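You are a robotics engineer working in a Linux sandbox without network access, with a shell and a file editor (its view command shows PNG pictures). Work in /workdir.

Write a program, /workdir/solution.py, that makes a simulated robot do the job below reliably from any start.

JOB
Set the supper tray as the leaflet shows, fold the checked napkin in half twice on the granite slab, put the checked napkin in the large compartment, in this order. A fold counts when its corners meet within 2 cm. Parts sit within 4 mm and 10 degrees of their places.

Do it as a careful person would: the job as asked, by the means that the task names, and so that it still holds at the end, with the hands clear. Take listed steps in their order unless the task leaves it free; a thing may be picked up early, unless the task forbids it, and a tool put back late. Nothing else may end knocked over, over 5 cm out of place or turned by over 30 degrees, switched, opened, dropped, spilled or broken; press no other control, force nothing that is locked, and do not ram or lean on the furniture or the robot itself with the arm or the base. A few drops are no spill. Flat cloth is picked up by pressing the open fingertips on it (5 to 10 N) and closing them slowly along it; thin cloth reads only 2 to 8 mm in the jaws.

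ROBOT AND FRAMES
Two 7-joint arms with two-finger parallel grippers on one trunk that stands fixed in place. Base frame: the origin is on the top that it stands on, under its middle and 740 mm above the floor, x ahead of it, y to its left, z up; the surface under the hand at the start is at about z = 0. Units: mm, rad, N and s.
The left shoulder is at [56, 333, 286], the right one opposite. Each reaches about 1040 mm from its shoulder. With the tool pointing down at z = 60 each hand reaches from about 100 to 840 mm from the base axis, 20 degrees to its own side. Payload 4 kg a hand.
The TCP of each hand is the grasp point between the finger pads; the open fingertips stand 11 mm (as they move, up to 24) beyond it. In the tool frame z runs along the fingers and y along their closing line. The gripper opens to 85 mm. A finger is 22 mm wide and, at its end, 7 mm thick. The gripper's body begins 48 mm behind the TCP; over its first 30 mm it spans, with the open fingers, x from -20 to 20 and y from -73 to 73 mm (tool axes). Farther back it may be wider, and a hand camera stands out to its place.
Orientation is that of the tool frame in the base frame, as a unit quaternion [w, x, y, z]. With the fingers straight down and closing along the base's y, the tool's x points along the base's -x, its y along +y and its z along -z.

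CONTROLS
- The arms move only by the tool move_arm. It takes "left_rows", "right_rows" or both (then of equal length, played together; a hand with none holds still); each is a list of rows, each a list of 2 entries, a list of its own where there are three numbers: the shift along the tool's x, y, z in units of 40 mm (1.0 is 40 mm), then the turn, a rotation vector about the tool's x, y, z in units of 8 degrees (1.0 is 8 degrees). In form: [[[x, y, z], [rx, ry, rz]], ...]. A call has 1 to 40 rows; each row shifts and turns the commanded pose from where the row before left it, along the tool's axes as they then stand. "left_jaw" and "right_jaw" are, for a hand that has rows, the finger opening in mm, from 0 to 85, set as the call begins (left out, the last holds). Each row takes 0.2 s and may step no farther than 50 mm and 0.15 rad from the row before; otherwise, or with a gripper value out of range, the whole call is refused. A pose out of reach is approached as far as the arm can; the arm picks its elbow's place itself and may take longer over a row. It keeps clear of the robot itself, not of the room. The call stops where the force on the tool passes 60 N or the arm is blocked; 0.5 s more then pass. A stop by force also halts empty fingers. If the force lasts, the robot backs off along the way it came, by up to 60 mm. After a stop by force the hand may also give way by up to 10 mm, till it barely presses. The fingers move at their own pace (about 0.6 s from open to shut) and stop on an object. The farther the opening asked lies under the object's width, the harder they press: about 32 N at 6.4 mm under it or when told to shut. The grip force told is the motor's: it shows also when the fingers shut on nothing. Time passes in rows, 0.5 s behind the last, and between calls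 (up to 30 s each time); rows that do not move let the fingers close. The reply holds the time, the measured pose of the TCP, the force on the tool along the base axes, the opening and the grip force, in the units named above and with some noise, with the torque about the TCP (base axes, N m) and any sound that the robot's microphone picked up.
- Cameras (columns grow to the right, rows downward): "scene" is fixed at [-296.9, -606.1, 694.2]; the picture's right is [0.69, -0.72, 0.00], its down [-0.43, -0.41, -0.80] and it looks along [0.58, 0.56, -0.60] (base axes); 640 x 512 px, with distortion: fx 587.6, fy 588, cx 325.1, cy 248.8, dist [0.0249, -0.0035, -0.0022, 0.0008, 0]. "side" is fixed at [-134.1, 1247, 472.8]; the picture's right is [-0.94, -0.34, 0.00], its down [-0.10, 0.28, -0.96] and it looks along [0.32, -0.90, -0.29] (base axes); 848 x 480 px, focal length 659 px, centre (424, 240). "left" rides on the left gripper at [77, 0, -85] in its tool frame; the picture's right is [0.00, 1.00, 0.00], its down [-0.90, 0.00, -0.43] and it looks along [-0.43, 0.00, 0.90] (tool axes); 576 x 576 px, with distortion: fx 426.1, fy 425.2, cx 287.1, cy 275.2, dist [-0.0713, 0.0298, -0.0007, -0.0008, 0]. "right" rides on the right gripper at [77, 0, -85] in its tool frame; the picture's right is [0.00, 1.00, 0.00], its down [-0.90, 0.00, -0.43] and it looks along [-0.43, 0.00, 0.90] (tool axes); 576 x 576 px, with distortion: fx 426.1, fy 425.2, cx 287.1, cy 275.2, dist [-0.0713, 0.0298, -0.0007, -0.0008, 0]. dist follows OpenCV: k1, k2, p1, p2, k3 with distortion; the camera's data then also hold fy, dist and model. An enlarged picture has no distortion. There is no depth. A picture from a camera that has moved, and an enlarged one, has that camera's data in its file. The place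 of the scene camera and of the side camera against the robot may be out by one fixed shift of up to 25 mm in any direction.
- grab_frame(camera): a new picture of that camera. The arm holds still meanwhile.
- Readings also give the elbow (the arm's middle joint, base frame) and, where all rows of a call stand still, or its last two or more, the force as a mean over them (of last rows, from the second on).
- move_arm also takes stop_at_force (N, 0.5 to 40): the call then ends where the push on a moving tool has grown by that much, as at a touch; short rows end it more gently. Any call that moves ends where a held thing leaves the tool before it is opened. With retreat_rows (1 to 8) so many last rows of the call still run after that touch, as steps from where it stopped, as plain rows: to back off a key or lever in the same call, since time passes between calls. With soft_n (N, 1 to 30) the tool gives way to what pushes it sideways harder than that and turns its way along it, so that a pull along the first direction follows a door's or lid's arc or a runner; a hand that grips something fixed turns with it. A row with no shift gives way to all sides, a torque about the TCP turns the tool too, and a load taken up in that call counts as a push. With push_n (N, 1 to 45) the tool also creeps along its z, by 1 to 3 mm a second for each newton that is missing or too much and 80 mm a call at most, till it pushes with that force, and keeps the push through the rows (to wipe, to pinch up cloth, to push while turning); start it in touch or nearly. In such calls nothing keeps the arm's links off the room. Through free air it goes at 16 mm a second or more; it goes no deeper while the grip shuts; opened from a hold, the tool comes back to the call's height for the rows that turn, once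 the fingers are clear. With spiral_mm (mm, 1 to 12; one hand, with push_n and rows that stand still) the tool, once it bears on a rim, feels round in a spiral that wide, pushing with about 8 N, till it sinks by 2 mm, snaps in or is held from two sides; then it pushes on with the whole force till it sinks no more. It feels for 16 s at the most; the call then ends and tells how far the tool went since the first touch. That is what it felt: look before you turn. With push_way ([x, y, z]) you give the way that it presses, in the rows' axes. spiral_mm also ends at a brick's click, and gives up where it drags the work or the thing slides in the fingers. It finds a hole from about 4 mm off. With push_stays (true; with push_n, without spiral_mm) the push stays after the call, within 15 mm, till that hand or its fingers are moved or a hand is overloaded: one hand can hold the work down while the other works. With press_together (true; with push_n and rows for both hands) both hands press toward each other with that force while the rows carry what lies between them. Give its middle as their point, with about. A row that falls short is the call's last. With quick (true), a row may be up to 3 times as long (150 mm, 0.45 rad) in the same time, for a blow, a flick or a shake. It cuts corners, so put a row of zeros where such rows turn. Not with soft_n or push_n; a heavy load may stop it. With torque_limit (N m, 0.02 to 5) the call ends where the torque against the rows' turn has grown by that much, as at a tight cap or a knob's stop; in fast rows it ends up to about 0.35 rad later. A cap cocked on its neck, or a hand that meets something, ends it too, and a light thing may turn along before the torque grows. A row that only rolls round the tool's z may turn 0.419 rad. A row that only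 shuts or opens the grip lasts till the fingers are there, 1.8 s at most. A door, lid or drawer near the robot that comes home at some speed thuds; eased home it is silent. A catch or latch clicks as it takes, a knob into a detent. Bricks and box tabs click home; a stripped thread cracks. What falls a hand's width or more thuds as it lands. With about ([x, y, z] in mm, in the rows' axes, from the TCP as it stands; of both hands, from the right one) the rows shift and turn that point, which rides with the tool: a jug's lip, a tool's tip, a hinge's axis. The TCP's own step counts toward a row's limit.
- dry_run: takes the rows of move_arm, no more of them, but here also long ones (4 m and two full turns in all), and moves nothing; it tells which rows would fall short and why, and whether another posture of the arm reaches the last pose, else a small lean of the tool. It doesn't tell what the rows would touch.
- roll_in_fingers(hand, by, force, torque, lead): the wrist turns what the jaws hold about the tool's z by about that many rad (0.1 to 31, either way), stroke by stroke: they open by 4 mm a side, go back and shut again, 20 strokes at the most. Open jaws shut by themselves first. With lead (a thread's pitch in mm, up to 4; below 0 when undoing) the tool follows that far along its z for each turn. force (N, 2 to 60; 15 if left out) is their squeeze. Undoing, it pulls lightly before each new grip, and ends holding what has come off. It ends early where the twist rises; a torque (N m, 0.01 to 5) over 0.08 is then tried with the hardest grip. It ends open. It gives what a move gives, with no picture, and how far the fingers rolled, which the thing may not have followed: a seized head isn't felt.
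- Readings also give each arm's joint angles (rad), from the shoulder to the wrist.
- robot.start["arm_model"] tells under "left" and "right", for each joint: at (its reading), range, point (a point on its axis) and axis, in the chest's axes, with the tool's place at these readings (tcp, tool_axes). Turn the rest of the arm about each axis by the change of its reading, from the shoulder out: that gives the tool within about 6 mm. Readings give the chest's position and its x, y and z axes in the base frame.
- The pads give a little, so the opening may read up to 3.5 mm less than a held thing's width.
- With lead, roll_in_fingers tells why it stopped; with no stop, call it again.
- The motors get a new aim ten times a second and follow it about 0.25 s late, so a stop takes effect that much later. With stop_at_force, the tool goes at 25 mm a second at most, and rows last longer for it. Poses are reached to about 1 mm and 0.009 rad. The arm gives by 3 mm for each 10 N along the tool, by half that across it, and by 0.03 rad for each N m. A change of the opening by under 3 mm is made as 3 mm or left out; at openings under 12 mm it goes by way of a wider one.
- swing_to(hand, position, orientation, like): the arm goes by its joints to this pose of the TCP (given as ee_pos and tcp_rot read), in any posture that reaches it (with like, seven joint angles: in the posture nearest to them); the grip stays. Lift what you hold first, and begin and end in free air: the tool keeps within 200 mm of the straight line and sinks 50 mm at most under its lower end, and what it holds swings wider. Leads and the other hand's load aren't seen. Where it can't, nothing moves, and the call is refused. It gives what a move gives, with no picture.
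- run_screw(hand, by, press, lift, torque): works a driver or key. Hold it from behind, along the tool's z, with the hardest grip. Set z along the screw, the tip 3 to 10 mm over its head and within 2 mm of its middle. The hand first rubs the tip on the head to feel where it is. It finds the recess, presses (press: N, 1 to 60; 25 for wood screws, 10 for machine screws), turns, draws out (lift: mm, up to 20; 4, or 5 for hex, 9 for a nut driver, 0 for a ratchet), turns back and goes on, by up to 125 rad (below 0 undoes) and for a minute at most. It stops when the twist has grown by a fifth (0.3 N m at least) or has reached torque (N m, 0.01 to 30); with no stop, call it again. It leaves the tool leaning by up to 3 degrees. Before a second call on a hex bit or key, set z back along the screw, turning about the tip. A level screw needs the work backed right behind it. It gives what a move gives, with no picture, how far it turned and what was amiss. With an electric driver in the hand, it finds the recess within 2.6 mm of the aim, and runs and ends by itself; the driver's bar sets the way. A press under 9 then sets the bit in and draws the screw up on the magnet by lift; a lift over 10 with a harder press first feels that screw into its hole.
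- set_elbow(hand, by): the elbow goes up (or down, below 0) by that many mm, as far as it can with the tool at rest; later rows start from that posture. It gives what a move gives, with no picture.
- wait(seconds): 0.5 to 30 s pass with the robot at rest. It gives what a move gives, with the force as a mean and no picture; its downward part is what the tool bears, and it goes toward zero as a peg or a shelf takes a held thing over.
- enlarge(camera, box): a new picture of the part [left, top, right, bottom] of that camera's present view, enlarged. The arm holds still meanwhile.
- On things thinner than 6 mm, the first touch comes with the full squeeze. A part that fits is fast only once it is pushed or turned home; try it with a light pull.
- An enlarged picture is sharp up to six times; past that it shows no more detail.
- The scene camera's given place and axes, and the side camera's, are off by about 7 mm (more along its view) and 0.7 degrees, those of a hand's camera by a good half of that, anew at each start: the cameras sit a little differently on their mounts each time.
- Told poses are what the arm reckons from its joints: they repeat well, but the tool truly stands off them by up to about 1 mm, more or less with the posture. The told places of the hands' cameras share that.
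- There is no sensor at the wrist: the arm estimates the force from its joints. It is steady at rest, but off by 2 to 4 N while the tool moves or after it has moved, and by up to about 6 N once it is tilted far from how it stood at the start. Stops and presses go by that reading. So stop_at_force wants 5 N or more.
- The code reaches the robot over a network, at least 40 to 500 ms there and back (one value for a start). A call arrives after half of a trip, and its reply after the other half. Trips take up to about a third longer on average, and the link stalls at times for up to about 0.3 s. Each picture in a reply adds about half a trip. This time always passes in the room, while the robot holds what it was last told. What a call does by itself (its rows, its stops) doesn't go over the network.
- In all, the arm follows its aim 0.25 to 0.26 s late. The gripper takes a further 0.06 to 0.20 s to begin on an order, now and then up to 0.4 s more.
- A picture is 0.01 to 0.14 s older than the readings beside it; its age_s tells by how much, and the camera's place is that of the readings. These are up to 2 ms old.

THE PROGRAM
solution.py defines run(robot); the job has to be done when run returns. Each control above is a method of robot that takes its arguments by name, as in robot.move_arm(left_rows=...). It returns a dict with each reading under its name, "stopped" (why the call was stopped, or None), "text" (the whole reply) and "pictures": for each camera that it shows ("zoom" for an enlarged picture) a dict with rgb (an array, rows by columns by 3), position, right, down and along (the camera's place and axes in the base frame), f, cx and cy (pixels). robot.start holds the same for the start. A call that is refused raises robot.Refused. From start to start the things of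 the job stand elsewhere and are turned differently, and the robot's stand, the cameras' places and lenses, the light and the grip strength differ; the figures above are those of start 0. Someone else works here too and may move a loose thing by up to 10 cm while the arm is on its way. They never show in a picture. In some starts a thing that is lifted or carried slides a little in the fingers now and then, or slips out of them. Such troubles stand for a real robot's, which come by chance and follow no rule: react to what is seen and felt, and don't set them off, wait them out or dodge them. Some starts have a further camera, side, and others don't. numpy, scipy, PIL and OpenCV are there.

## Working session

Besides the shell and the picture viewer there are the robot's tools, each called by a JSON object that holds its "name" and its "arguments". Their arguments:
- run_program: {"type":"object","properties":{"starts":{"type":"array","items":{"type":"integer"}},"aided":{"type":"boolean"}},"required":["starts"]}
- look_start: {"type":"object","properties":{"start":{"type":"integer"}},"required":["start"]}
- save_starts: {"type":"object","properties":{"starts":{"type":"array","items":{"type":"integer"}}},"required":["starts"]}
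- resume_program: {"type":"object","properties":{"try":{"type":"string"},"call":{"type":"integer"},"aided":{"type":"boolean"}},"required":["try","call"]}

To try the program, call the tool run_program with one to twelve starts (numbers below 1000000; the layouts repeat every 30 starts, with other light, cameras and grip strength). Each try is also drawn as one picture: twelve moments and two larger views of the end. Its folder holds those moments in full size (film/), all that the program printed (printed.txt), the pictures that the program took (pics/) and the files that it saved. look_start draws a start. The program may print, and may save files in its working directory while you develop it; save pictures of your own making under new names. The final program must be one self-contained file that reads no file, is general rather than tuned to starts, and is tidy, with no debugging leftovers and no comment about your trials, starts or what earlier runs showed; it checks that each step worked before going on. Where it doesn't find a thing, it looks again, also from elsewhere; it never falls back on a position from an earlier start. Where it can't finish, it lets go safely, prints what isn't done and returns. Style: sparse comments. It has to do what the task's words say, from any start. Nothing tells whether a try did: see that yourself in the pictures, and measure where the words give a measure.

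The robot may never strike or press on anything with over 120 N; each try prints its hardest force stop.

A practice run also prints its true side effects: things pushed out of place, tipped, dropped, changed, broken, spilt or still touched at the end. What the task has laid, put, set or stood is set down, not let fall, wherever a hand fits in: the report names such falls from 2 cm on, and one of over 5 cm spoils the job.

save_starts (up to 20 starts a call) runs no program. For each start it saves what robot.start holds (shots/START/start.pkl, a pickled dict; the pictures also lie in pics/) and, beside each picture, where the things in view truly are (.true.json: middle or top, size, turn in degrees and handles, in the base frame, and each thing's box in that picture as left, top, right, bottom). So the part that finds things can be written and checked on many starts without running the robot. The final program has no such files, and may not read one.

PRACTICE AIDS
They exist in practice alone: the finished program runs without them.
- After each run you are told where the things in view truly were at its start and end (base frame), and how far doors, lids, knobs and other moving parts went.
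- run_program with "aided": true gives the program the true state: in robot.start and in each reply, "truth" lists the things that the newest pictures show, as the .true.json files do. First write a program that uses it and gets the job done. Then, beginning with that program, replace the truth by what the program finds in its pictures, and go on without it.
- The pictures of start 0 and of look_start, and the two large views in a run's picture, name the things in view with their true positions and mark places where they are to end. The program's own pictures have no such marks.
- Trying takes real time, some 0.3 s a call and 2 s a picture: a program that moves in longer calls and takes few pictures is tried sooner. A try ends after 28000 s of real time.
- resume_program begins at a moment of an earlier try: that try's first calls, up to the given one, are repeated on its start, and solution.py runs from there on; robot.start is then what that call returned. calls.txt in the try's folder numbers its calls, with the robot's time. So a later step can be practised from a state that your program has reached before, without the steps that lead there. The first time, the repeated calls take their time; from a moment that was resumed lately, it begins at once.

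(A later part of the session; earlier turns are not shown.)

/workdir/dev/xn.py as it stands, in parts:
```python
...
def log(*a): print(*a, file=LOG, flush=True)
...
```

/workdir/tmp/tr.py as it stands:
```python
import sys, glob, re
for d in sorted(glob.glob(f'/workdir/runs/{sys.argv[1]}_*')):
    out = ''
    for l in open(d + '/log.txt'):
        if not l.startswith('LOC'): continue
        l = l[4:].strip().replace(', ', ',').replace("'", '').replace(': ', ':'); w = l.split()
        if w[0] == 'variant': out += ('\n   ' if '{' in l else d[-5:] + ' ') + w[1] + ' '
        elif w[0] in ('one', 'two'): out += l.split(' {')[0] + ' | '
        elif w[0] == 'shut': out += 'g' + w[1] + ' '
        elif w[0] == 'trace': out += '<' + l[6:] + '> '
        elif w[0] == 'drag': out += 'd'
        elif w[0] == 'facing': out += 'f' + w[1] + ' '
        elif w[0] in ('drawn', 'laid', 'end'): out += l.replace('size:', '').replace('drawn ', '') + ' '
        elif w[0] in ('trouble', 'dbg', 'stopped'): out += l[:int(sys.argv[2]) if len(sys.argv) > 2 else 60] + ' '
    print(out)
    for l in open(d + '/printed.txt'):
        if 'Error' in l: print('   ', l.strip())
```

{"name": "run_program", "arguments": {"starts": [14041,14073,14123,14130,14162,14203,14227,14256,14284,14321,14345,14378], "aided": true}}

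```text
start 14041: the program ran to its end; ended at 174 s after 83 calls; force stops 0; side effects: none; picture: runs/059_start14041/film.png
truly, at the start (base frame, mm): soup cup middle [119.0, -215.0, 34.0], turned -61.0 degrees; soup cup cover middle [304.0, -238.0, 17.0], turned -103.0 degrees; salt pot middle [503.0, -54.0, 27.0], turned 155.0 degrees; pepper pot middle [505.0, -152.0, 27.0], turned -71.0 degrees; relish dish middle [434.0, -202.0, 16.0], turned -82.0 degrees; beech soup spoon middle [233.0, -122.0, 7.0], turned -121.0 degrees; checked napkin middle [371.0, -806.0, 8.0], its own corners [[209.0, -634.0, 9.0], [202.0, -958.0, 9.0], [525.0, -972.0, 9.0], [532.0, -648.0, 9.0]], 100% lying open; granite slab top [371.0, -806.0, 8.0], turned -91.0 degrees; large compartment top [301.0, -404.0, 6.0], turned -91.0 degrees; leaflet middle [646.0, -390.0, 133.0], turned -91.0 degrees; supper tray middle [357.0, -435.0, 9.0], turned -91.0 degrees; empanada middle [422.0, 59.0, 23.0], turned -88.0 degrees; empanada middle [340.0, 60.0, 23.0], turned -97.0 degrees; walnut board middle [340.0, 60.0, 6.0], turned -91.0 degrees; empanada middle [258.0, 61.0, 23.0], turned -86.0 degrees; white pizza box right front ear middle [468.0, 249.0, 2.0], turned to -0.0 degrees (shut 90.0, open 0.0)
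truly, at the end (base frame, mm): soup cup middle [119.0, -215.0, 34.0], turned -61.0 degrees; soup cup cover middle [304.0, -238.0, 17.0], turned -103.0 degrees; salt pot middle [503.0, -54.0, 27.0], turned 155.0 degrees; pepper pot middle [505.0, -152.0, 27.0], turned -71.0 degrees; relish dish middle [434.0, -202.0, 16.0], turned -82.0 degrees; beech soup spoon middle [233.0, -122.0, 7.0], turned -121.0 degrees; checked napkin middle [287.0, -755.0, 17.0], its own corners [[199.0, -814.0, 9.0], [205.0, -808.0, 10.0], [206.0, -803.0, 11.0], [211.0, -810.0, 9.0]], 21% lying open; granite slab top [371.0, -806.0, 8.0], turned -91.0 degrees; large compartment top [301.0, -404.0, 6.0], turned -91.0 degrees; supper tray middle [357.0, -435.0, 9.0], turned -91.0 degrees
truly, parts that move: white pizza box right front ear turns from 90 (shut) to 0 (open) degrees: -0 at the start, -0 to -0 on the way, -0 at the end; white pizza box lid flap turns from 90 (shut) to 0 (open) degrees: 0 at the start, 0 to 0 on the way, 0 at the end; white pizza box left lid wing turns from 90 (shut) to 0 (open) degrees: 0 at the start, 0 to 0 on the way, 0 at the end; white pizza box lid turns from 90 (shut) to 0 (open) degrees: 0 at the start, 0 to 0 on the way, 0 at the end; white pizza box right lid wing turns from 90 (shut) to 0 (open) degrees: 0 at the start, 0 to 0 on the way, 0 at the end; white pizza box left back ear turns from 90 (shut) to 0 (open) degrees: 0 at the start, 0 to 0 on the way, 0 at the end

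start 14073: the program ran to its end; ended at 323 s after 158 calls; force stops 0; side effects: none; picture: runs/059_start14073/film.png
truly, at the start (base frame, mm): soup cup middle [98.0, -72.0, 34.0], turned -141.0 degrees; soup cup cover middle [260.0, -11.0, 17.0], turned -125.0 degrees; salt pot middle [429.0, 120.0, 27.0], turned 133.0 degrees; pepper pot middle [475.0, 150.0, 27.0], turned -144.0 degrees; relish dish middle [401.0, -43.0, 16.0], turned -117.0 degrees; beech soup spoon middle [228.0, 78.0, 7.0], turned -80.0 degrees; checked napkin middle [371.0, -594.0, 8.0], its own corners [[209.0, -422.0, 9.0], [202.0, -746.0, 9.0], [525.0, -759.0, 9.0], [532.0, -436.0, 9.0]], 100% lying open; granite slab top [371.0, -593.0, 8.0], turned -91.0 degrees; large compartment top [301.0, -192.0, 6.0], turned -91.0 degrees; leaflet middle [646.0, -178.0, 133.0], turned -91.0 degrees; supper tray middle [357.0, -223.0, 9.0], turned -91.0 degrees
truly, at the end (base frame, mm): soup cup middle [98.0, -72.0, 34.0], turned -141.0 degrees; soup cup cover middle [260.0, -11.0, 17.0], turned -125.0 degrees; salt pot middle [429.0, 120.0, 27.0], turned 133.0 degrees; pepper pot middle [475.0, 150.0, 27.0], turned -144.0 degrees; relish dish middle [401.0, -43.0, 16.0], turned -117.0 degrees; beech soup spoon middle [228.0, 78.0, 7.0], turned -80.0 degrees; checked napkin middle [293.0, -198.0, 11.0], its own corners [[375.0, -283.0, 7.0], [369.0, -266.0, 9.0], [369.0, -265.0, 10.0], [368.0, -265.0, 7.0]], 26% lying open; granite slab top [371.0, -593.0, 8.0], turned -91.0 degrees; large compartment top [301.0, -192.0, 6.0], turned -91.0 degrees; supper tray middle [357.0, -223.0, 9.0], turned -91.0 degrees; leaflet middle [646.0, -178.0, 133.0], turned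 -91.0 degrees; white pizza box left back ear middle [241.0, 707.0, 2.0], turned to 0.0 degrees (shut 90.0, open 0.0)
truly, parts that move: white pizza box back wall turns from 90 (shut) to 0 (open) degrees: -0 at the start, -0 to -0 on the way, -0 at the end; white pizza box left back ear turns from 90 (shut) to 0 (open) degrees: 0 at the start, 0 to 0 on the way, 0 at the end; white pizza box lid turns from 90 (shut) to 0 (open) degrees: 0 at the start, 0 to 0 on the way, 0 at the end; white pizza box left lid wing turns from 90 (shut) to 0 (open) degrees: 0 at the start, 0 to 0 on the way, 0 at the end; white pizza box left side turns from 90 (shut) to 0 (open) degrees: 0 at the start, 0 to 0 on the way, 0 at the end; white pizza box right back ear turns from 90 (shut) to 0 (open) degrees: 0 at the start, 0 to 0 on the way, 0 at the end

start 14123: the program ran to its end; ended at 298 s after 133 calls; force stops 0; side effects: none; picture: runs/059_start14123/film.png
truly, at the start (base frame, mm): soup cup middle [100.0, 68.0, 34.0], turned -82.0 degrees; soup cup cover middle [263.0, 34.0, 17.0], turned -61.0 degrees; salt pot middle [514.0, 137.0, 27.0], turned 87.0 degrees; pepper pot middle [450.0, 173.0, 27.0], turned 61.0 degrees; relish dish middle [419.0, 83.0, 16.0], turned -73.0 degrees; beech soup spoon middle [273.0, 144.0, 7.0], turned -67.0 degrees; checked napkin middle [371.0, -524.0, 8.0], its own corners [[209.0, -352.0, 9.0], [202.0, -675.0, 9.0], [525.0, -689.0, 9.0], [532.0, -365.0, 9.0]], 100% lying open; granite slab top [371.0, -523.0, 8.0], turned -91.0 degrees; large compartment top [301.0, -122.0, 6.0], turned -91.0 degrees; supper tray middle [357.0, -152.0, 9.0], turned -91.0 degrees; leaflet middle [646.0, -107.0, 133.0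], turned -91.0 degrees
truly, at the end (base frame, mm): soup cup middle [100.0, 68.0, 34.0], turned -82.0 degrees; soup cup cover middle [263.0, 34.0, 17.0], turned -61.0 degrees; salt pot middle [514.0, 137.0, 27.0], turned 87.0 degrees; pepper pot middle [450.0, 173.0, 27.0], turned 61.0 degrees; relish dish middle [419.0, 83.0, 16.0], turned -73.0 degrees; beech soup spoon middle [273.0, 144.0, 7.0], turned -67.0 degrees; checked napkin middle [325.0, -634.0, 12.0], its own corners [[253.0, -708.0, 9.0], [243.0, -698.0, 13.0], [246.0, -699.0, 11.0], [250.0, -699.0, 9.0]], 27% lying open; granite slab top [371.0, -523.0, 8.0], turned -91.0 degrees; large compartment top [301.0, -122.0, 6.0], turned -91.0 degrees

start 14130: the program ran to its end; ended at 284 s after 136 calls; force stops 0; side effects: none; picture: runs/059_start14130/film.png
truly, at the start (base frame, mm): soup cup middle [277.0, 378.0, 34.0], turned -109.0 degrees; soup cup cover middle [344.0, 318.0, 17.0], turned -93.0 degrees; salt pot middle [447.0, 454.0, 27.0], turned 125.0 degrees; pepper pot middle [530.0, 531.0, 27.0], turned -140.0 degrees; relish dish middle [460.0, 334.0, 16.0], turned -91.0 degrees; beech soup spoon middle [193.0, 418.0, 7.0], turned -59.0 degrees; checked napkin middle [371.0, -241.0, 8.0], its own corners [[209.0, -69.0, 9.0], [202.0, -392.0, 9.0], [525.0, -406.0, 9.0], [532.0, -82.0, 9.0]], 100% lying open; granite slab top [371.0, -240.0, 8.0], turned -91.0 degrees; large compartment top [301.0, 161.0, 6.0], turned -91.0 degrees; leaflet middle [646.0, 176.0, 133.0], turned -91.0 degrees; supper tray middle [357.0, 130.0, 9.0], turned -91.0 degrees; empanada middle [422.0, 624.0, 23.0], turned -88.0 degrees; empanada middle [340.0, 626.0, 23.0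], turned -97.0 degrees; walnut board middle [340.0, 626.0, 6.0], turned -91.0 degrees
truly, at the end (base frame, mm): soup cup middle [277.0, 378.0, 34.0], turned -109.0 degrees; soup cup cover middle [344.0, 318.0, 17.0], turned -93.0 degrees; salt pot middle [447.0, 454.0, 27.0], turned 125.0 degrees; pepper pot middle [530.0, 531.0, 27.0], turned -140.0 degrees; relish dish middle [460.0, 334.0, 16.0], turned -91.0 degrees; beech soup spoon middle [193.0, 418.0, 7.0], turned -59.0 degrees; checked napkin middle [301.0, 164.0, 10.0], its own corners [[238.0, 77.0, 9.0], [234.0, 82.0, 8.0], [237.0, 79.0, 7.0], [239.0, 86.0, 7.0]], 27% lying open; granite slab top [371.0, -240.0, 8.0], turned -91.0 degrees; large compartment top [301.0, 161.0, 6.0], turned -91.0 degrees; supper tray middle [357.0, 130.0, 9.0], turned -91.0 degrees; leaflet middle [646.0, 176.0, 133.0], turned -91.0 degrees

start 14162: the program ran to its end; ended at 398 s after 190 calls; force stops 0; side effects: none; picture: runs/059_start14162/film.png
truly, at the start (base frame, mm): soup cup middle [270.0, 428.0, 34.0], turned -118.0 degrees; soup cup cover middle [388.0, 401.0, 17.0], turned -88.0 degrees; salt pot middle [488.0, 572.0, 27.0], turned 119.0 degrees; pepper pot middle [584.0, 579.0, 27.0], turned -162.0 degrees; relish dish middle [500.0, 486.0, 16.0], turned -52.0 degrees; beech soup spoon middle [170.0, 454.0, 7.0], turned -52.0 degrees; checked napkin middle [371.0, -170.0, 8.0], its own corners [[209.0, 2.0, 9.0], [202.0, -322.0, 9.0], [525.0, -335.0, 9.0], [532.0, -12.0, 9.0]], 100% lying open; granite slab top [371.0, -169.0, 8.0], turned -91.0 degrees; large compartment top [301.0, 232.0, 6.0], turned -91.0 degrees; supper tray middle [357.0, 201.0, 9.0],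 turned -91.0 degrees; leaflet middle [646.0, 247.0, 133.0], turned -91.0 degrees; empanada middle [422.0, 695.0, 23.0], turned -88.0 degrees; empanada middle [340.0, 696.0, 23.0], turned -97.0 degrees; walnut board middle [340.0, 696.0, 6.0], turned -91.0 degrees; empanada middle [258.0, 698.0, 23.0], turned -86.0 degrees
truly, at the end (base frame, mm): soup cup middle [270.0, 428.0, 34.0], turned -118.0 degrees; soup cup cover middle [388.0, 401.0, 17.0], turned -88.0 degrees; salt pot middle [488.0, 572.0, 27.0], turned 119.0 degrees; pepper pot middle [584.0, 579.0, 27.0], turned -162.0 degrees; relish dish middle [500.0, 486.0, 16.0], turned -52.0 degrees; beech soup spoon middle [170.0, 454.0, 7.0], turned -52.0 degrees; checked napkin middle [387.0, -271.0, 12.0], its own corners [[346.0, -364.0, 11.0], [340.0, -354.0, 9.0], [331.0, -353.0, 9.0], [338.0, -351.0, 9.0]], 27% lying open; granite slab top [371.0, -169.0, 8.0], turned -91.0 degrees; large compartment top [301.0, 232.0, 6.0], turned -91.0 degrees; empanada middle [258.0, 698.0, 23.0], turned -86.0 degrees

start 14203: the program ran to its end; ended at 163 s after 84 calls; force stops 0; side effects: none; picture: runs/059_start14203/film.png
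truly, at the start (base frame, mm): soup cup middle [270.0, 349.0, 34.0], turned -82.0 degrees; soup cup cover middle [416.0, 380.0, 17.0], turned -92.0 degrees; salt pot middle [472.0, 497.0, 27.0], turned 49.0 degrees; pepper pot middle [510.0, 434.0, 27.0], turned -59.0 degrees; relish dish middle [536.0, 542.0, 16.0], turned -54.0 degrees; beech soup spoon middle [328.0, 483.0, 7.0], turned -88.0 degrees; checked napkin middle [407.0, -205.0, 8.0], its own corners [[244.0, -33.0, 9.0], [237.0, -357.0, 9.0], [560.0, -370.0, 9.0], [567.0, -47.0, 9.0]], 100% lying open; granite slab top [406.0, -205.0, 8.0], turned -91.0 degrees; large compartment top [336.0, 197.0, 6.0], turned -91.0 degrees; empanada middle [457.0, 660.0, 23.0], turned -88.0 degrees; empanada middle [375.0, 661.0, 23.0], turned -97.0 degrees; walnut board middle [375.0, 661.0, 6.0], turned -91.0 degrees; leaflet middle [682.0, 233.0, 133.0], turned -91.0 degrees; empanada middle [293.0, 662.0, 23.0], turned -86.0 degrees; supper tray middle [392.0, 166.0, 9.0], turned -91.0 degrees
truly, at the end (base frame, mm): soup cup middle [270.0, 349.0, 34.0], turned -82.0 degrees; soup cup cover middle [416.0, 380.0, 17.0], turned -92.0 degrees; salt pot middle [472.0, 497.0, 27.0], turned 49.0 degrees; pepper pot middle [510.0, 434.0, 27.0], turned -59.0 degrees; relish dish middle [536.0, 542.0, 16.0], turned -54.0 degrees; beech soup spoon middle [328.0, 483.0, 7.0], turned -88.0 degrees; checked napkin middle [406.0, -300.0, 12.0], its own corners [[327.0, -384.0, 9.0], [328.0, -380.0, 9.0], [352.0, -389.0, 10.0], [361.0, -388.0, 9.0]], 28% lying open; granite slab top [406.0, -205.0, 8.0], turned -91.0 degrees; large compartment top [336.0, 197.0, 6.0], turned -91.0 degrees

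start 14227: the program ran to its end; ended at 280 s after 148 calls; force stops 0; side effects: none; picture: runs/059_start14227/film.png
truly, at the start (base frame, mm): soup cup middle [195.0, 393.0, 34.0], turned -91.0 degrees; soup cup cover middle [359.0, 448.0, 17.0], turned -61.0 degrees; salt pot middle [471.0, 526.0, 27.0], turned -104.0 degrees; pepper pot middle [545.0, 609.0, 27.0], turned -119.0 degrees; relish dish middle [511.0, 457.0, 16.0], turned -95.0 degrees; beech soup spoon middle [264.0, 553.0, 7.0], turned -97.0 degrees; checked napkin middle [407.0, -135.0, 8.0], its own corners [[244.0, 37.0, 9.0], [237.0, -286.0, 9.0], [560.0, -300.0, 9.0], [567.0, 24.0, 9.0]], 100% lying open; granite slab top [406.0, -134.0, 8.0], turned -91.0 degrees; large compartment top [336.0, 267.0, 6.0], turned -91.0 degrees; leaflet middle [682.0, 282.0, 133.0], turned -91.0 degrees; empanada middle [457.0, 730.0, 23.0], turned -88.0 degrees; supper tray middle [392.0, 236.0, 9.0], turned -91.0 degrees; empanada middle [375.0, 732.0, 23.0], turned -97.0 degrees; walnut board middle [375.0, 732.0, 6.0], turned -91.0 degrees; empanada middle [293.0, 733.0, 23.0], turned -86.0 degrees
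truly, at the end (base frame, mm): soup cup middle [195.0, 393.0, 34.0], turned -91.0 degrees; soup cup cover middle [359.0, 448.0, 17.0], turned -61.0 degrees; salt pot middle [471.0, 526.0, 27.0], turned -104.0 degrees; pepper pot middle [545.0, 609.0, 27.0], turned -119.0 degrees; relish dish middle [511.0, 457.0, 16.0], turned -95.0 degrees; beech soup spoon middle [264.0, 553.0, 7.0], turned -97.0 degrees; checked napkin middle [305.0, 265.0, 17.0], its own corners [[239.0, 194.0, 8.0], [236.0, 207.0, 8.0], [237.0, 201.0, 7.0], [248.0, 199.0, 7.0]], 20% lying open; granite slab top [406.0, -134.0, 8.0], turned -91.0 degrees; large compartment top [336.0, 267.0, 6.0], turned -91.0 degrees; supper tray middle [392.0, 236.0, 9.0], turned -91.0 degrees; leaflet middle [682.0, 282.0, 133.0], turned -91.0 degrees

start 14256: the program ran to its end; ended at 213 s after 99 calls; force stops 0; side effects: none; picture: runs/059_start14256/film.png
truly, at the start (base frame, mm): soup cup middle [106.0, -219.0, 34.0], turned -32.0 degrees; soup cup cover middle [248.0, -190.0, 17.0], turned -114.0 degrees; salt pot middle [501.0, -48.0, 27.0], turned 130.0 degrees; pepper pot middle [455.0, -117.0, 27.0], turned -36.0 degrees; relish dish middle [396.0, -270.0, 16.0], turned -95.0 degrees; beech soup spoon middle [216.0, -116.0, 7.0], turned -87.0 degrees; checked napkin middle [371.0, -806.0, 8.0], its own corners [[209.0, -634.0, 9.0], [202.0, -958.0, 9.0], [525.0, -972.0, 9.0], [532.0, -648.0, 9.0]], 100% lying open; granite slab top [371.0, -806.0, 8.0], turned -91.0 degrees; large compartment top [301.0, -404.0, 6.0], turned -91.0 degrees; supper tray middle [357.0, -435.0, 9.0], turned -91.0 degrees; leaflet middle [646.0, -390.0, 133.0], turned -91.0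 degrees; empanada middle [422.0, 59.0, 23.0], turned -88.0 degrees; empanada middle [340.0, 60.0, 23.0], turned -97.0 degrees; walnut board middle [340.0, 60.0, 6.0], turned -91.0 degrees; empanada middle [258.0, 61.0, 23.0], turned -86.0 degrees; white pizza box inner wall middle [352.0, 198.0, 2.0], turned to 0.0 degrees (shut 90.0, open 0.0)
truly, at the end (base frame, mm): soup cup middle [106.0, -219.0, 34.0], turned -32.0 degrees; soup cup cover middle [248.0, -190.0, 17.0], turned -114.0 degrees; salt pot middle [501.0, -48.0, 27.0], turned 130.0 degrees; pepper pot middle [455.0, -117.0, 27.0], turned -36.0 degrees; relish dish middle [396.0, -270.0, 16.0], turned -95.0 degrees; beech soup spoon middle [216.0, -116.0, 7.0], turned -87.0 degrees; checked napkin middle [307.0, -750.0, 19.0], its own corners [[203.0, -810.0, 14.0], [206.0, -806.0, 23.0], [206.0, -803.0, 24.0], [399.0, -818.0, 17.0]], 24% lying open; granite slab top [371.0, -806.0, 8.0], turned -91.0 degrees; large compartment top [301.0, -404.0, 6.0], turned -91.0 degrees; supper tray middle [357.0, -435.0, 9.0], turned -91.0 degrees
truly, parts that move: white pizza box inner wall turns from 90 (shut) to 0 (open) degrees: 0 at the start, 0 to 0 on the way, 0 at the end; white pizza box left back ear turns from 90 (shut) to 0 (open) degrees: 0 at the start, 0 to 0 on the way, 0 at the end

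start 14284: the program ran to its end; ended at 241 s after 117 calls; force stops 0; side effects: none; picture: runs/059_start14284/film.png
truly, at the start (base frame, mm): soup cup middle [143.0, 6.0, 34.0], turned -72.0 degrees; soup cup cover middle [373.0, -22.0, 17.0], turned -105.0 degrees; salt pot middle [442.0, 121.0, 27.0], turned -176.0 degrees; pepper pot middle [480.0, 65.0, 27.0], turned 71.0 degrees; relish dish middle [505.0, 169.0, 16.0], turned 58.0 degrees; beech soup spoon middle [283.0, 100.0, 7.0], turned -77.0 degrees; checked napkin middle [371.0, -594.0, 8.0], its own corners [[209.0, -422.0, 9.0], [202.0, -746.0, 9.0], [525.0, -759.0, 9.0], [532.0, -436.0, 9.0]], 100% lying open; granite slab top [371.0, -593.0, 8.0], turned -91.0 degrees; large compartment top [301.0, -192.0, 6.0], turned -91.0 degrees; leaflet middle [646.0, -178.0, 133.0], turned -91.0 degrees; supper tray middle [357.0, -223.0, 9.0], turned -91.0 degrees
truly, at the end (base frame, mm): soup cup middle [143.0, 6.0, 34.0], turned -72.0 degrees; soup cup cover middle [373.0, -22.0, 17.0], turned -105.0 degrees; salt pot middle [442.0, 121.0, 27.0], turned -176.0 degrees; pepper pot middle [480.0, 65.0, 27.0], turned 71.0 degrees; relish dish middle [505.0, 169.0, 16.0], turned 58.0 degrees; beech soup spoon middle [283.0, 100.0, 7.0], turned -77.0 degrees; checked napkin middle [286.0, -654.0, 17.0], its own corners [[204.0, -730.0, 9.0], [201.0, -728.0, 9.0], [203.0, -724.0, 11.0], [322.0, -715.0, 9.0]], 25% lying open; granite slab top [371.0, -593.0, 8.0], turned -91.0 degrees; large compartment top [301.0, -192.0, 6.0], turned -91.0 degrees; white pizza box left back ear middle [241.0, 707.0, 2.0], turned to 0.0 degrees (shut 90.0, open 0.0); supper tray middle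 [357.0, -223.0, 9.0], turned -91.0 degrees
truly, parts that move: white pizza box back wall turns from 90 (shut) to 0 (open) degrees: -0 at the start, -0 to -0 on the way, -0 at the end; white pizza box left back ear turns from 90 (shut) to 0 (open) degrees: 0 at the start, 0 to 0 on the way, 0 at the end; white pizza box left lid wing turns from 90 (shut) to 0 (open) degrees: 0 at the start, 0 to 0 on the way, 0 at the end; white pizza box lid turns from 90 (shut) to 0 (open) degrees: 0 at the start, 0 to 0 on the way, 0 at the end; white pizza box left side turns from 90 (shut) to 0 (open) degrees: 0 at the start, 0 to 0 on the way, 0 at the end; white pizza box right lid wing turns from 90 (shut) to 0 (open) degrees: 0 at the start, 0 to 0 on the way, 0 at the end

start 14321: the program ran to its end; ended at 314 s after 163 calls; force stops 0; side effects: none; picture: runs/059_start14321/film.png
truly, at the start (base frame, mm): soup cup middle [253.0, 339.0, 34.0], turned -119.0 degrees; soup cup cover middle [339.0, 319.0, 17.0], turned -109.0 degrees; salt pot middle [505.0, 434.0, 27.0], turned -8.0 degrees; pepper pot middle [489.0, 507.0, 27.0], turned -145.0 degrees; relish dish middle [418.0, 375.0, 16.0], turned -66.0 degrees; beech soup spoon middle [153.0, 444.0, 7.0], turned -118.0 degrees; checked napkin middle [371.0, -241.0, 8.0], its own corners [[209.0, -69.0, 9.0], [202.0, -392.0, 9.0], [525.0, -406.0, 9.0], [532.0, -82.0, 9.0]], 100% lying open; granite slab top [371.0, -240.0, 8.0], turned -91.0 degrees; large compartment top [301.0, 161.0, 6.0], turned -91.0 degrees; leaflet middle [646.0, 176.0, 133.0], turned -91.0 degrees; supper tray middle [357.0, 130.0, 9.0], turned -91.0 degrees; empanada middle [422.0, 624.0, 23.0], turned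 -88.0 degrees; empanada middle [340.0, 626.0, 23.0], turned -97.0 degrees; walnut board middle [340.0, 626.0, 6.0], turned -91.0 degrees; empanada middle [258.0, 627.0, 23.0], turned -86.0 degrees
truly, at the end (base frame, mm): soup cup middle [253.0, 339.0, 34.0], turned -119.0 degrees; soup cup cover middle [339.0, 319.0, 17.0], turned -109.0 degrees; salt pot middle [505.0, 434.0, 27.0], turned -8.0 degrees; pepper pot middle [489.0, 507.0, 27.0], turned -145.0 degrees; relish dish middle [418.0, 375.0, 16.0], turned -66.0 degrees; beech soup spoon middle [153.0, 444.0, 7.0], turned -118.0 degrees; checked napkin middle [305.0, 153.0, 11.0], its own corners [[260.0, 64.0, 8.0], [255.0, 65.0, 8.0], [255.0, 66.0, 7.0], [263.0, 69.0, 7.0]], 27% lying open; granite slab top [371.0, -240.0, 8.0], turned -91.0 degrees; large compartment top [301.0, 161.0, 6.0], turned -91.0 degrees; supper tray middle [357.0, 130.0, 9.0], turned -91.0 degrees; leaflet middle [646.0, 176.0, 133.0], turned -91.0 degrees

start 14345: the program ran to its end; ended at 201 s after 90 calls; force stops 0; side effects: none; picture: runs/059_start14345/film.png
truly, at the start (base frame, mm): soup cup middle [110.0, -59.0, 34.0], turned 23.0 degrees; soup cup cover middle [252.0, 16.0, 17.0], turned -70.0 degrees; salt pot middle [445.0, 111.0, 27.0], turned 111.0 degrees; pepper pot middle [484.0, 57.0, 27.0], turned -123.0 degrees; relish dish middle [511.0, 169.0, 16.0], turned 139.0 degrees; beech soup spoon middle [249.0, 84.0, 7.0], turned -122.0 degrees; checked napkin middle [371.0, -594.0, 8.0], its own corners [[209.0, -422.0, 9.0], [202.0, -746.0, 9.0], [525.0, -759.0, 9.0], [532.0, -436.0, 9.0]], 100% lying open; granite slab top [371.0, -593.0, 8.0], turned -91.0 degrees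; large compartment top [301.0, -192.0, 6.0], turned -91.0 degrees; leaflet middle [646.0, -178.0, 133.0], turned -91.0 degrees; supper tray middle [357.0, -223.0, 9.0], turned -91.0 degrees; empanada middle [422.0, 271.0, 23.0], turned -88.0 degrees
truly, at the end (base frame, mm): soup cup middle [110.0, -59.0, 34.0], turned 23.0 degrees; soup cup cover middle [252.0, 16.0, 17.0], turned -70.0 degrees; salt pot middle [445.0, 111.0, 27.0], turned 111.0 degrees; pepper pot middle [484.0, 57.0, 27.0], turned -123.0 degrees; relish dish middle [511.0, 169.0, 16.0], turned 139.0 degrees; beech soup spoon middle [249.0, 84.0, 7.0], turned -122.0 degrees; checked napkin middle [290.0, -674.0, 18.0], its own corners [[199.0, -732.0, 10.0], [217.0, -734.0, 10.0], [214.0, -731.0, 11.0], [210.0, -729.0, 9.0]], 21% lying open; granite slab top [371.0, -593.0, 8.0], turned -91.0 degrees; large compartment top [301.0, -192.0, 6.0], turned -91.0 degrees
truly, parts that move: white pizza box left lid wing turns from 90 (shut) to 0 (open) degrees: 0 at the start, 0 to 0 on the way, 0 at the end; white pizza box right side turns from 90 (shut) to 0 (open) degrees: 0 at the start, 0 to 0 on the way, 0 at the end; white pizza box front wall turns from 90 (shut) to 0 (open) degrees: -0 at the start, -0 to -0 on the way, -0 at the end

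start 14378: the program ran to its end; ended at 217 s after 107 calls; force stops 0; side effects: none; picture: runs/059_start14378/film.png
truly, at the start (base frame, mm): soup cup middle [174.0, 412.0, 34.0], turned -91.0 degrees; soup cup cover middle [348.0, 394.0, 17.0], turned -99.0 degrees; salt pot middle [452.0, 499.0, 27.0], turned -144.0 degrees; pepper pot middle [536.0, 554.0, 27.0], turned -92.0 degrees; relish dish middle [460.0, 404.0, 16.0], turned -91.0 degrees; beech soup spoon middle [333.0, 525.0, 7.0], turned -67.0 degrees; checked napkin middle [371.0, -170.0, 8.0], its own corners [[209.0, 2.0, 9.0], [202.0, -322.0, 9.0], [525.0, -335.0, 9.0], [532.0, -12.0, 9.0]], 100% lying open; granite slab top [371.0, -169.0, 8.0], turned -91.0 degrees; large compartment top [301.0, 232.0, 6.0], turned -91.0 degrees; empanada middle [422.0, 695.0, 23.0], turned -88.0 degrees; empanada middle [340.0, 696.0, 23.0], turned -97.0 degrees; walnut board middle [340.0, 696.0, 6.0], turned -91.0 degrees; supper tray middle [357.0, 201.0, 9.0], turned -91.0 degrees; leaflet middle [646.0, 247.0, 133.0], turned -91.0 degrees; empanada middle [258.0, 698.0, 23.0], turned -86.0 degrees
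truly, at the end (base frame, mm): soup cup middle [174.0, 412.0, 34.0], turned -91.0 degrees; soup cup cover middle [348.0, 394.0, 17.0], turned -99.0 degrees; salt pot middle [452.0, 499.0, 27.0], turned -144.0 degrees; pepper pot middle [536.0, 554.0, 27.0], turned -92.0 degrees; relish dish middle [460.0, 404.0, 16.0], turned -91.0 degrees; beech soup spoon middle [333.0, 525.0, 7.0], turned -67.0 degrees; checked napkin middle [395.0, -255.0, 16.0], its own corners [[347.0, -354.0, 14.0], [344.0, -350.0, 12.0], [346.0, -351.0, 9.0], [374.0, -306.0, 9.0]], 26% lying open; granite slab top [371.0, -169.0, 8.0], turned -91.0 degrees; large compartment top [301.0, 232.0, 6.0], turned -91.0 degrees; empanada middle [258.0, 698.0, 23.0], turned -86.0 degrees
```

```bash
cd /workdir; python tmp/tr.py 059 | sed 's/{jut:\([0-9.]*\),true:/\1/; s/{off://; s/yaw://'
```

```text
14041 1 dg1.6 one [1,5] [8,3] t27 | ddg2.1 two [1,-2] [9,-4] [3,6] sp 12 t42 | d
   {jut:11,inset:42} d[0,-4] [-2,-12] [7,-6] sp 12 t43 10.8[(8,12),(8,11),(10,10),(1,9)]} f179 g2.8 laid [-1,-5] [-7,-11] [5,-7] sp 13 t47 [-1,26],-2,[115,161]} 
14073 3 ddg1.5 one [-1,8] [5,5] t25 | ddg2.0 two [-2,-2] [8,-10] [2,-4] sp 13 t58 | d
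   {jut:14,inset:42} d[-1,2] [-9,-8] [-3,-2] sp 13 t55 13.0[(8,11),(9,10),(17,9),(11,8)]} f179 g3.2 laid [-3,0] [-15,-8] [-3,-3] sp 17 t46 [-6,16],-2,[145,163]} 
   {jut:17,inset:52} dstopped stopped in row 2 (right hand):the held thing left th d[-1,-1] [-12,-11] [-1,-3] sp 16 t43 16.5[(5,12),(6,11),(17,9),(6,8)]} f179 g3.2 laid [-1,0] [-16,-10] [0,-2] sp 19 t37 [5,1],11,[165,144]} 
   {jut:11,inset:62} d[-2,2] [-18,-2] [1,3] sp 20 t41 9.9[(5,11),(7,10),(23,5),(4,8)]} f-91 g2.4 dd[-2,1] [-19,0] [-2,3] sp 19 t38 {jut:15.7,true:[(8,10),(10,10),(27,4),(10,8)]} f-91 g3.2 laid [0,-1] [6,-18] [-1,0] sp 19 t36 [6,-7],7,[153,165]} 
14123 23 dg1.5 one [-6,6] [2,4] t26 | ddg2.1 two [-2,6] [-1,2] [-8,2] sp 8 t32 | d
   {jut:17,inset:42} d[7,1] [3,1] [3,7] sp 8 t33 16.6[(19,8),(12,9),(16,7),(16,5)]} f-91 g10.8 ddd[7,-1] [4,0] [4,6] sp 8 t33 {jut:18.9,true:[(22,6),(15,7),(18,5),(18,3)]} f-91 g4.8 dd[8,-6] [8,-5] [8,-1] sp 10 t34 {jut:12.0,true:[(18,2),(10,9),(10,8),(10,6)]} f-91 g4.8 dtrouble no grip 
14130 0 dg1.6 one [-4,5] [3,3] t26 | ddg2.0 two [0,6] [-3,-3] [-8,-3] sp 12 t31 | d
   {jut:11,inset:52} dd[6,-2] [-2,3] [0,8] sp 12 t32 10.0[(13,11),(7,10),(15,9),(13,8)]} f-91 g2.8 laid [6,-3] [-1,3] [1,9] sp 13 t36 [5,2],2,[158,161]} 
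   {jut:14,inset:62} d[7,-3] [0,2] [1,8] sp 13 t36 11.8[(18,10),(11,9),(18,6),(17,6)]} f-91 g2.8 laid [6,-5] [0,-1] [5,5] sp 10 t35 [5,1],3,[158,161]} 
   {jut:17,inset:42} d[6,-5] [0,-1] [4,5] sp 10 t36 16.2[(21,10),(15,9),(21,7),(17,7)]} f-91 g3.2 laid [5,-4] [2,-1] [9,1] sp 9 t30 [0,-1],2,[166,157]} 
14162 2 dg1.6 one [-4,8] [-3,6] t25 | ddg2.1 two [-4,5] [0,-1] [-7,-6] sp 11 t29 | dstopped stopped in row 2 (right hand):the held thing left th 
   {jut:14,inset:52} d[5,3] [0,0] [-3,8] sp 9 t29 13.1[(16,10),(11,10),(16,8),(19,5)]} f-91 g3.1 laid [4,2] [-1,1] [-2,11] sp 11 t25 [3,2],2,[160,158]} 
   {jut:17,inset:62} dd[4,2] [-1,1] [-1,11] sp 11 t29 17.0[(25,8),(21,8),(26,6),(26,3)]} f-91 g3.1 laid [3,0] [-4,5] [1,13] sp 13 t34 [9,2],6,[163,158]} 
   {jut:11,inset:42} dd[3,-1] [-2,-2] [4,3] sp 8 t27 12.8[(22,8),(19,8),(24,3),(18,1)]} f-91 g10.9 ddd[0,1] [-4,-2] [1,0] sp 5 t28 {jut:13.6,true:[(19,4),(19,3),(23,1),(18,1)]} f-91 g9.9 ddd[5,-4] [3,-10] [6,-5] sp 10 t29 {jut:8.8,true:[(18,3),(13,5),(15,1),(12,2)]} f-91 g8.3 dtrouble no grip 
14203 13 dg1.5 one [-2,6] [1,5] t26 | ddg2.5 two [-3,2] [-25,-9] [-32,-9] sp 34 t30 | d
   {jut:17,inset:52} d[3,3] [-5,26] [-4,33] sp 33 t28 15.6[(12,10),(9,7),(17,8),(17,7)]} f-91 g4.0 laid [4,1] [-5,25] [-3,34] sp 34 t28 [12,-5],5,[160,165]} 
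14227 7 dg1.5 one [-5,8] [-5,6] t25 | ddg2.0 two [0,7] [-5,1] [-13,-5] sp 18 t36 | d
   {jut:11,inset:62} d[8,-2] [3,3] [-2,11] sp 16 t36 10.8[(16,11),(8,10),(13,8),(18,6)]} f-91 g2.8 laid [10,-3] [0,6] [-3,15] sp 22 t33 [5,-3],-3,[161,145]} 
   {jut:14,inset:42} d[9,-4] [-1,5] [-3,15] sp 22 t33 13.6[(18,11),(9,10),(18,8),(20,6)]} f-91 g2.8 laid [9,-5] [1,4] [14,22] sp 27 t35 [6,-1],4,[140,159]} 
   {jut:17,inset:52} dddd[18,-4] [9,-5] [4,5] sp 18 t30 16.2[(5,11),(-13,12),(-4,12),(1,9)]} f-91 g2.8 laid [13,-3] [7,-2] [5,9] sp 14 t46 [5,-31],-13,[165,113]} 
14256 6 dg1.5 one [4,9] [3,7] t24 | ddg1.9 two [-3,-5] [6,-9] [-7,-5] sp 14 t33 | d
   {jut:14,inset:62} d[-5,2] [-9,-7] [-4,6] sp 14 t32 14.4[(10,11),(15,8),(19,6),(14,6)]} f180 g3.3 laid [-4,0] [-9,-8] [-2,10] sp 19 t31 [9,6],1,[161,161]} 
   {jut:17,inset:42} d[-3,0] [-9,-8] [-2,10] sp 19 t31 16.2[(13,10),(16,7),(22,4),(15,5)]} f180 g3.0 laid [0,-3] [-196,6] t45 [-21,17],1,[117,195]} 
14284 4 dddg1.6 one [2,4] [12,1] t27 | ddg1.9 two [2,-2] [6,-1] [4,14] sp 16 t33 | d
   {jut:17,inset:62} d[-2,-3] [0,-8] [14,-5] sp 16 t32 18.1[(20,10),(22,8),(19,8),(6,8)]} f179 g12.0 dd[-2,-6] [0,-10] [14,-8] sp 16 t32 {jut:20.5,true:[(21,7),(23,4),(21,4),(7,8)]} f179 g3.5 laid [-2,-4] [1,-6] [119,11] sp 122 t39 [0,1],4,[164,150]} 
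14321 11 dg1.5 one [-7,3] [7,0] t26 | ddg1.9 two [1,8] [-2,5] [-5,9] sp 10 t32 | d
   {jut:11,inset:42} dd[7,-2] [4,1] [9,4] sp 10 t33 11.5[(17,10),(10,10),(13,9),(8,8)]} f-90 g2.7 laid [8,-3] [3,1] [8,0] sp 9 t30 [5,1],7,[160,159]} 
   {jut:14,inset:52} dd[11,-8] [8,-8] [12,-10] sp 16 t32 14.2[(21,9),(10,9),(13,8),(9,8)]} f-90 g2.3 dd[9,-7] [5,-5] [8,-7] sp 11 t31 {jut:19.4,true:[(30,7),(21,8),(25,6),(22,5)]} f-90 g2.7 laid [9,-7] [5,-7] [7,-3] sp 11 t31 [6,5],7,[163,159]} 
   {jut:17,inset:62} d[7,-8] [3,-8] [5,-4] sp 11 t32 16.7[(32,1),(25,5),(29,2),(27,1)]} f-90 g3.0 laid [1,-5] [2,-5] [5,3] sp 9 t31 [8,4],8,[161,156]} 
14345 5 dg1.5 one [-2,5] [5,2] t26 | ddg1.9 two [-1,1] [2,-9] [-2,-1] sp 10 t47 | d
   {jut:14,inset:42} dd[2,0] [-8,-4] [0,0] sp 11 t48 13.3[(10,11),(8,10),(18,9),(10,8)]} f179 g2.7 laid [3,-3] [-15,-1] [-4,2] sp 18 t46 [-5,18],3,[165,118]} 
14378 8 dg1.6 one [-6,6] [-2,4] t25 | ddg2.0 two [-2,8] [0,3] [-8,-3] sp 13 t35 | d
   {jut:17,inset:42} d[8,-1] [3,-1] [-1,7] sp 12 t35 16.7[(20,9),(12,10),(17,9),(21,5)]} f-91 g3.2 laid [8,-5] [2,4] [10,14] sp 19 t29 [6,-3],7,[159,159]} 
   {jut:11,inset:52} dd[7,-5] [4,-1] [8,6] sp 11 t28 11.3[(22,10),(15,9),(18,5),(14,7)]} f-91 g2.8 laid [4,-3] [3,-1] [48,26] sp 55 t41 [0,9],6,[150,164]} 
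```

```bash
cd /workdir; python - <<'E'
import re
for d in ('059_start14203','058_start13924','059_start14284','059_start14227'):
    print(d)
    for l in open('runs/%s/log.txt'%d):
        if l.startswith('LOC'):
            if 'variant {' in l: break
            print('  ',l.strip()[:150]); continue
        if 'push_n' in l or "jaw': 0" in l or "jaw': 22" in l:
            print('      ',re.sub(r" T \[.*?\]| q \[.*?\]|real.*|move_arm right|right_",'',l.strip())[:170])
E
```

```text
059_start14203
   LOC variant 13
   LOC use  ('right', array([391.4, 167.1,  -1. ]), array([ 3.8, -4.2, -2. ,  0. ,  0.2,  0. ])) #7
   LOC flat t11 {'hand': 'right', 'front': False}
   LOC drag
       28.9  {'rows': 3, 'push_n': 4.3} -> [399.1, -334.1, 22.2] F [0.3, -2.0, 0.7] gap 80.5 0.2  
       30.9  {'rows': 7, 'push_n': 4.3} -> [399.2, -380.1, 21.8] F [1.5, -1.3, 3.4] gap 80.8 1.6  
       50.4  {'rows': 1, 'jaw': 0.0} -> [282.2, -398.2, 39.9] F [0.0, -3.0, -1.1] gap 1.5 40.3  
   LOC shut 1.5
       59.3  {'rows': 1, 'jaw': 22.0} -> [280.9, -84.7, 44.6] F [-1.1, -2.2, 0.3] gap 21.5 0.0  
   LOC one [-2, 6] [1, 5] t26 {'size': [161, 318]}
   LOC drag
       69.4  {'rows': 3, 'push_n': 4.4} -> [408.2, -158.8, 22.3] F [1.5, -1.0, 4.5] gap 80.5 1.8  
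       72.8  {'rows': 14, 'push_n': 4.4} -> [411.0, -222.2, 22.3] F [1.6, -0.9, 4.6] gap 80.8 2.4  
   LOC drag
       82.0  {'rows': 3, 'push_n': 3.0} -> [404.4, -333.8, 22.0] F [0.7, -1.4, 6.1] gap 80.5 1.5  
       83.9  {'rows': 7, 'push_n': 3.0} -> [403.3, -359.9, 22.2] F [0.3, -0.5, 3.7] gap 80.8 1.6  
       100.4  {'rows': 1, 'jaw': 0.0} -> [389.1, -399.6, 41.1] F [0.7, -0.4, -1.3] gap 2.5 39.5  
   LOC shut 2.5
       107.1  {'rows': 1, 'jaw': 22.0} -> [413.3, -104.3, 47.2] F [3.3, -0.8, 0.4] gap 22.5 0.0  
   LOC two [-3, 2] [-25, -9] [-32, -9] sp 34 t30 {'size': [163, 164]}
   LOC drag
       116.4  {'rows': 3, 'push_n': 4.0} -> [414.1, -164.1, 23.4] F [-0.6, -2.5, 4.7] gap 80.0 1.4  
       120.8  {'rows': 19, 'push_n': 4.0} -> [409.9, -300.1, 23.1] F [2.2, 0.3, 3.1] gap 80.0 0.6  
058_start13924
   LOC variant 4
   LOC use  ('right', array([ 356.5, -223. ,   -0.8]), array([-0.6,  2.9, -0.9, -0.3, -0.1,  0. ])) #8
   LOC flat t11 {'hand': 'right', 'front': True}
   LOC drag
       43.3  {'rows': 3, 'push_n': 5.0} -> [248.6, -586.2, 22.3] F [0.8, -1.1, 0.9] gap 80.1 0.1  
       45.3  {'rows': 7, 'push_n': 5.0} -> [205.8, -585.1, 21.9] F [2.3, -0.1, 5.3] gap 80.7 1.6  
   LOC drag
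       56.5  {'rows': 3, 'push_n': 5.6} -> [207.2, -585.4, 22.3] F [0.1, 1.5, 3.1] gap 80.3 0.5  
       57.9  {'rows': 4, 'push_n': 5.6} -> [204.8, -586.3, 22.0] F [1.6, 0.8, 4.6] gap 80.3 1.2  
   LOC drag
       70.6  {'rows': 3, 'push_n': 6.4} -> [205.8, -587.0, 22.3] F [-0.5, -0.7, 2.2] gap 80.1 0.0  
       72.0  {'rows': 4, 'push_n': 6.4} -> [205.5, -586.2, 21.7] F [1.2, -0.7, 6.7] gap 80.7 1.3  
       87.0  {'rows': 1, 'jaw': 0.0} -> [173.3, -700.9, 40.5] F [0.3, -0.4, 0.6] gap 1.5 38.0  
   LOC shut 1.5
       95.9  {'rows': 1, 'jaw': 22.0} -> [480.2, -700.9, 47.3] F [-0.6, 1.1, 0.6] gap 22.4 0.0  
   LOC one [0, 4] [10, 2] t27 {'size': [320, 158]}
   LOC drag
       107.4  {'rows': 3, 'push_n': 5.9} -> [414.0, -591.9, 22.6] F [0.6, -0.1, 4.2] gap 80.3 0.2  
       111.2  {'rows': 16, 'push_n': 5.9} -> [351.6, -656.8, 22.1] F [0.8, 2.4, 4.7] gap 80.7 1.9  
   LOC drag
       124.2  {'rows': 3, 'push_n': 5.5} -> [256.5, -666.5, 22.6] F [-0.4, -0.2, 2.3] gap 80.3 0.7  
       126.1  {'rows': 7, 'push_n': 5.5} -> [210.8, -666.6, 22.2] F [2.7, 0.1, 5.6] gap 80.7 1.5  
       141.2  {'rows': 1, 'jaw': 0.0} -> [171.5, -682.9, 40.3] F [-0.5, -2.0, 0.9] gap 2.0 38.5  
   LOC shut 2.0
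       147.9  {'rows': 1, 'jaw': 22.0} -> [474.6, -694.2, 47.9] F [-0.8, 0.2, -0.6] gap 22.0 0.1  
   LOC two [14, 7] [14, 0] [15, 20] sp 25 t37 {'size': [165, 163]}
   LOC drag
       157.9  {'rows': 3, 'push_n': 4.7} -> [406.1, -678.2, 23.3] F [-1.3, 0.0, 3.9] gap 80.3 0.8  
       164.8  {'rows': 32, 'push_n': 4.7} -> [265.3, -647.0, 23.3] F [2.3, 0.1, 3.1] gap 80.3 1.4  
059_start14284
   LOC variant 4
   LOC use  ('right', array([ 355.9, -221.6,   -1.1]), array([-2.9, -1.4,  7.2,  0.1,  0.6,  0. ])) #8
   LOC flat t11 {'hand': 'right', 'front': True}
   LOC drag
       36.6  {'rows': 3, 'push_n': 4.7} -> [249.2, -584.1, 21.8] F [-0.8, -0.3, 5.1] gap 80.8 1.6  
       38.6  {'rows': 7, 'push_n': 4.7} -> [206.3, -583.2, 21.6] F [1.8, -0.9, 3.0] gap 80.3 1.2  
   LOC drag
       48.9  {'rows': 3, 'push_n': 4.0} -> [207.5, -585.3, 22.1] F [-0.8, -0.8, 1.4] gap 80.0 0.2  
       50.3  {'rows': 4, 'push_n': 4.0} -> [205.6, -585.2, 21.9] F [0.7, -0.7, 2.6] gap 80.3 1.2  
   LOC drag
       60.1  {'rows': 3, 'push_n': 4.1} -> [207.4, -584.8, 22.1] F [0.3, -0.8, 1.4] gap 80.0 0.4  
       61.5  {'rows': 4, 'push_n': 4.1} -> [206.1, -585.2, 21.6] F [-0.1, 0.6, 3.4] gap 80.3 1.4  
       83.2  {'rows': 1, 'jaw': 0.0} -> [173.0, -700.8, 40.9] F [0.3, -1.3, 3.2] gap 1.6 40.4  
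   LOC shut 1.6
       92.2  {'rows': 1, 'jaw': 22.0} -> [482.2, -703.8, 46.5] F [-0.1, -0.4, -0.1] gap 22.4 0.0  
   LOC one [2, 4] [12, 1] t27 {'size': [158, 321]}
   LOC drag
       102.3  {'rows': 3, 'push_n': 4.0} -> [416.5, -593.2, 22.5] F [-1.4, 0.3, 6.2] gap 80.8 1.7  
       106.1  {'rows': 16, 'push_n': 4.0} -> [352.3, -655.8, 22.1] F [1.9, 0.5, 5.4] gap 80.8 1.1  
   LOC drag
       118.4  {'rows': 3, 'push_n': 3.6} -> [250.9, -652.6, 22.3] F [-0.7, 0.1, 5.1] gap 80.8 1.7  
       120.4  {'rows': 7, 'push_n': 3.6} -> [211.3, -651.5, 22.2] F [0.4, -0.7, 3.2] gap 80.8 0.7  
       135.1  {'rows': 1, 'jaw': 0.0} -> [172.6, -677.8, 40.2] F [1.9, -1.2, 2.2] gap 1.9 40.1  
   LOC shut 1.9
       141.7  {'rows': 1, 'jaw': 22.0} -> [486.4, -679.8, 47.3] F [-0.7, -0.2, -0.2] gap 22.1 0.0  
   LOC two [2, -2] [6, -1] [4, 14] sp 16 t33 {'size': [163, 161]}
   LOC drag
       151.1  {'rows': 3, 'push_n': 3.0} -> [413.7, -670.8, 23.4] F [-0.6, -0.2, 4.3] gap 80.3 1.6  
       155.7  {'rows': 20, 'push_n': 3.0} -> [272.2, -654.9, 23.3] F [2.5, -0.8, 3.0] gap 80.3 0.7  
059_start14227
   LOC variant 7
   LOC use  ('right', array([390.9, 237.1,  -1.3]), array([ 2. ,  2.6,  1.4, -0.3, -0.1, -0. ])) #7
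   LOC flat t11 {'hand': 'right', 'front': False}
   LOC drag
       28.2  {'rows': 3, 'push_n': 4.0} -> [399.2, -264.3, 22.1] F [0.2, -1.5, 5.3] gap 80.5 1.3  
       30.2  {'rows': 7, 'push_n': 4.0} -> [397.3, -309.6, 22.0] F [-0.1, 3.8, 3.3] gap 80.8 1.8  
       52.1  {'rows': 1, 'jaw': 0.0} -> [277.4, -327.4, 40.6] F [1.3, 0.7, -0.9] gap 1.5 38.1  
   LOC shut 1.5
       61.1  {'rows': 1, 'jaw': 22.0} -> [279.5, -15.4, 45.3] F [2.3, 1.3, -1.5] gap 21.5 0.0  
   LOC one [-5, 8] [-5, 6] t25 {'size': [160, 319]}
   LOC drag
       71.2  {'rows': 3, 'push_n': 3.9} -> [406.2, -92.9, 22.0] F [-0.9, 0.2, 5.5] gap 80.8 2.1  
       74.9  {'rows': 16, 'push_n': 3.9} -> [411.0, -151.5, 22.1] F [0.9, 3.1, 4.7] gap 80.8 1.7  
   LOC drag
       84.0  {'rows': 3, 'push_n': 3.0} -> [395.7, -261.6, 22.2] F [0.0, 1.9, 5.9] gap 80.8 2.6  
       85.9  {'rows': 7, 'push_n': 3.0} -> [395.2, -289.5, 22.3] F [1.0, 4.2, 4.2] gap 80.8 2.0  
       102.6  {'rows': 1, 'jaw': 0.0} -> [384.4, -330.4, 40.2] F [0.9, 0.4, -1.3] gap 2.0 37.6  
   LOC shut 2.0
       109.3  {'rows': 1, 'jaw': 22.0} -> [408.8, -34.2, 48.1] F [0.9, 2.9, -1.8] gap 22.0 0.1  
   LOC two [0, 7] [-5, 1] [-13, -5] sp 18 t36 {'size': [160, 159]}
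   LOC drag
       118.6  {'rows': 3, 'push_n': 3.0} -> [416.0, -91.1, 23.6] F [0.0, 0.0, 3.6] gap 80.5 0.9  
       123.2  {'rows': 20, 'push_n': 3.0} -> [409.4, -232.2, 23.6] F [1.1, 3.9, 2.6] gap 80.5 1.6  
```

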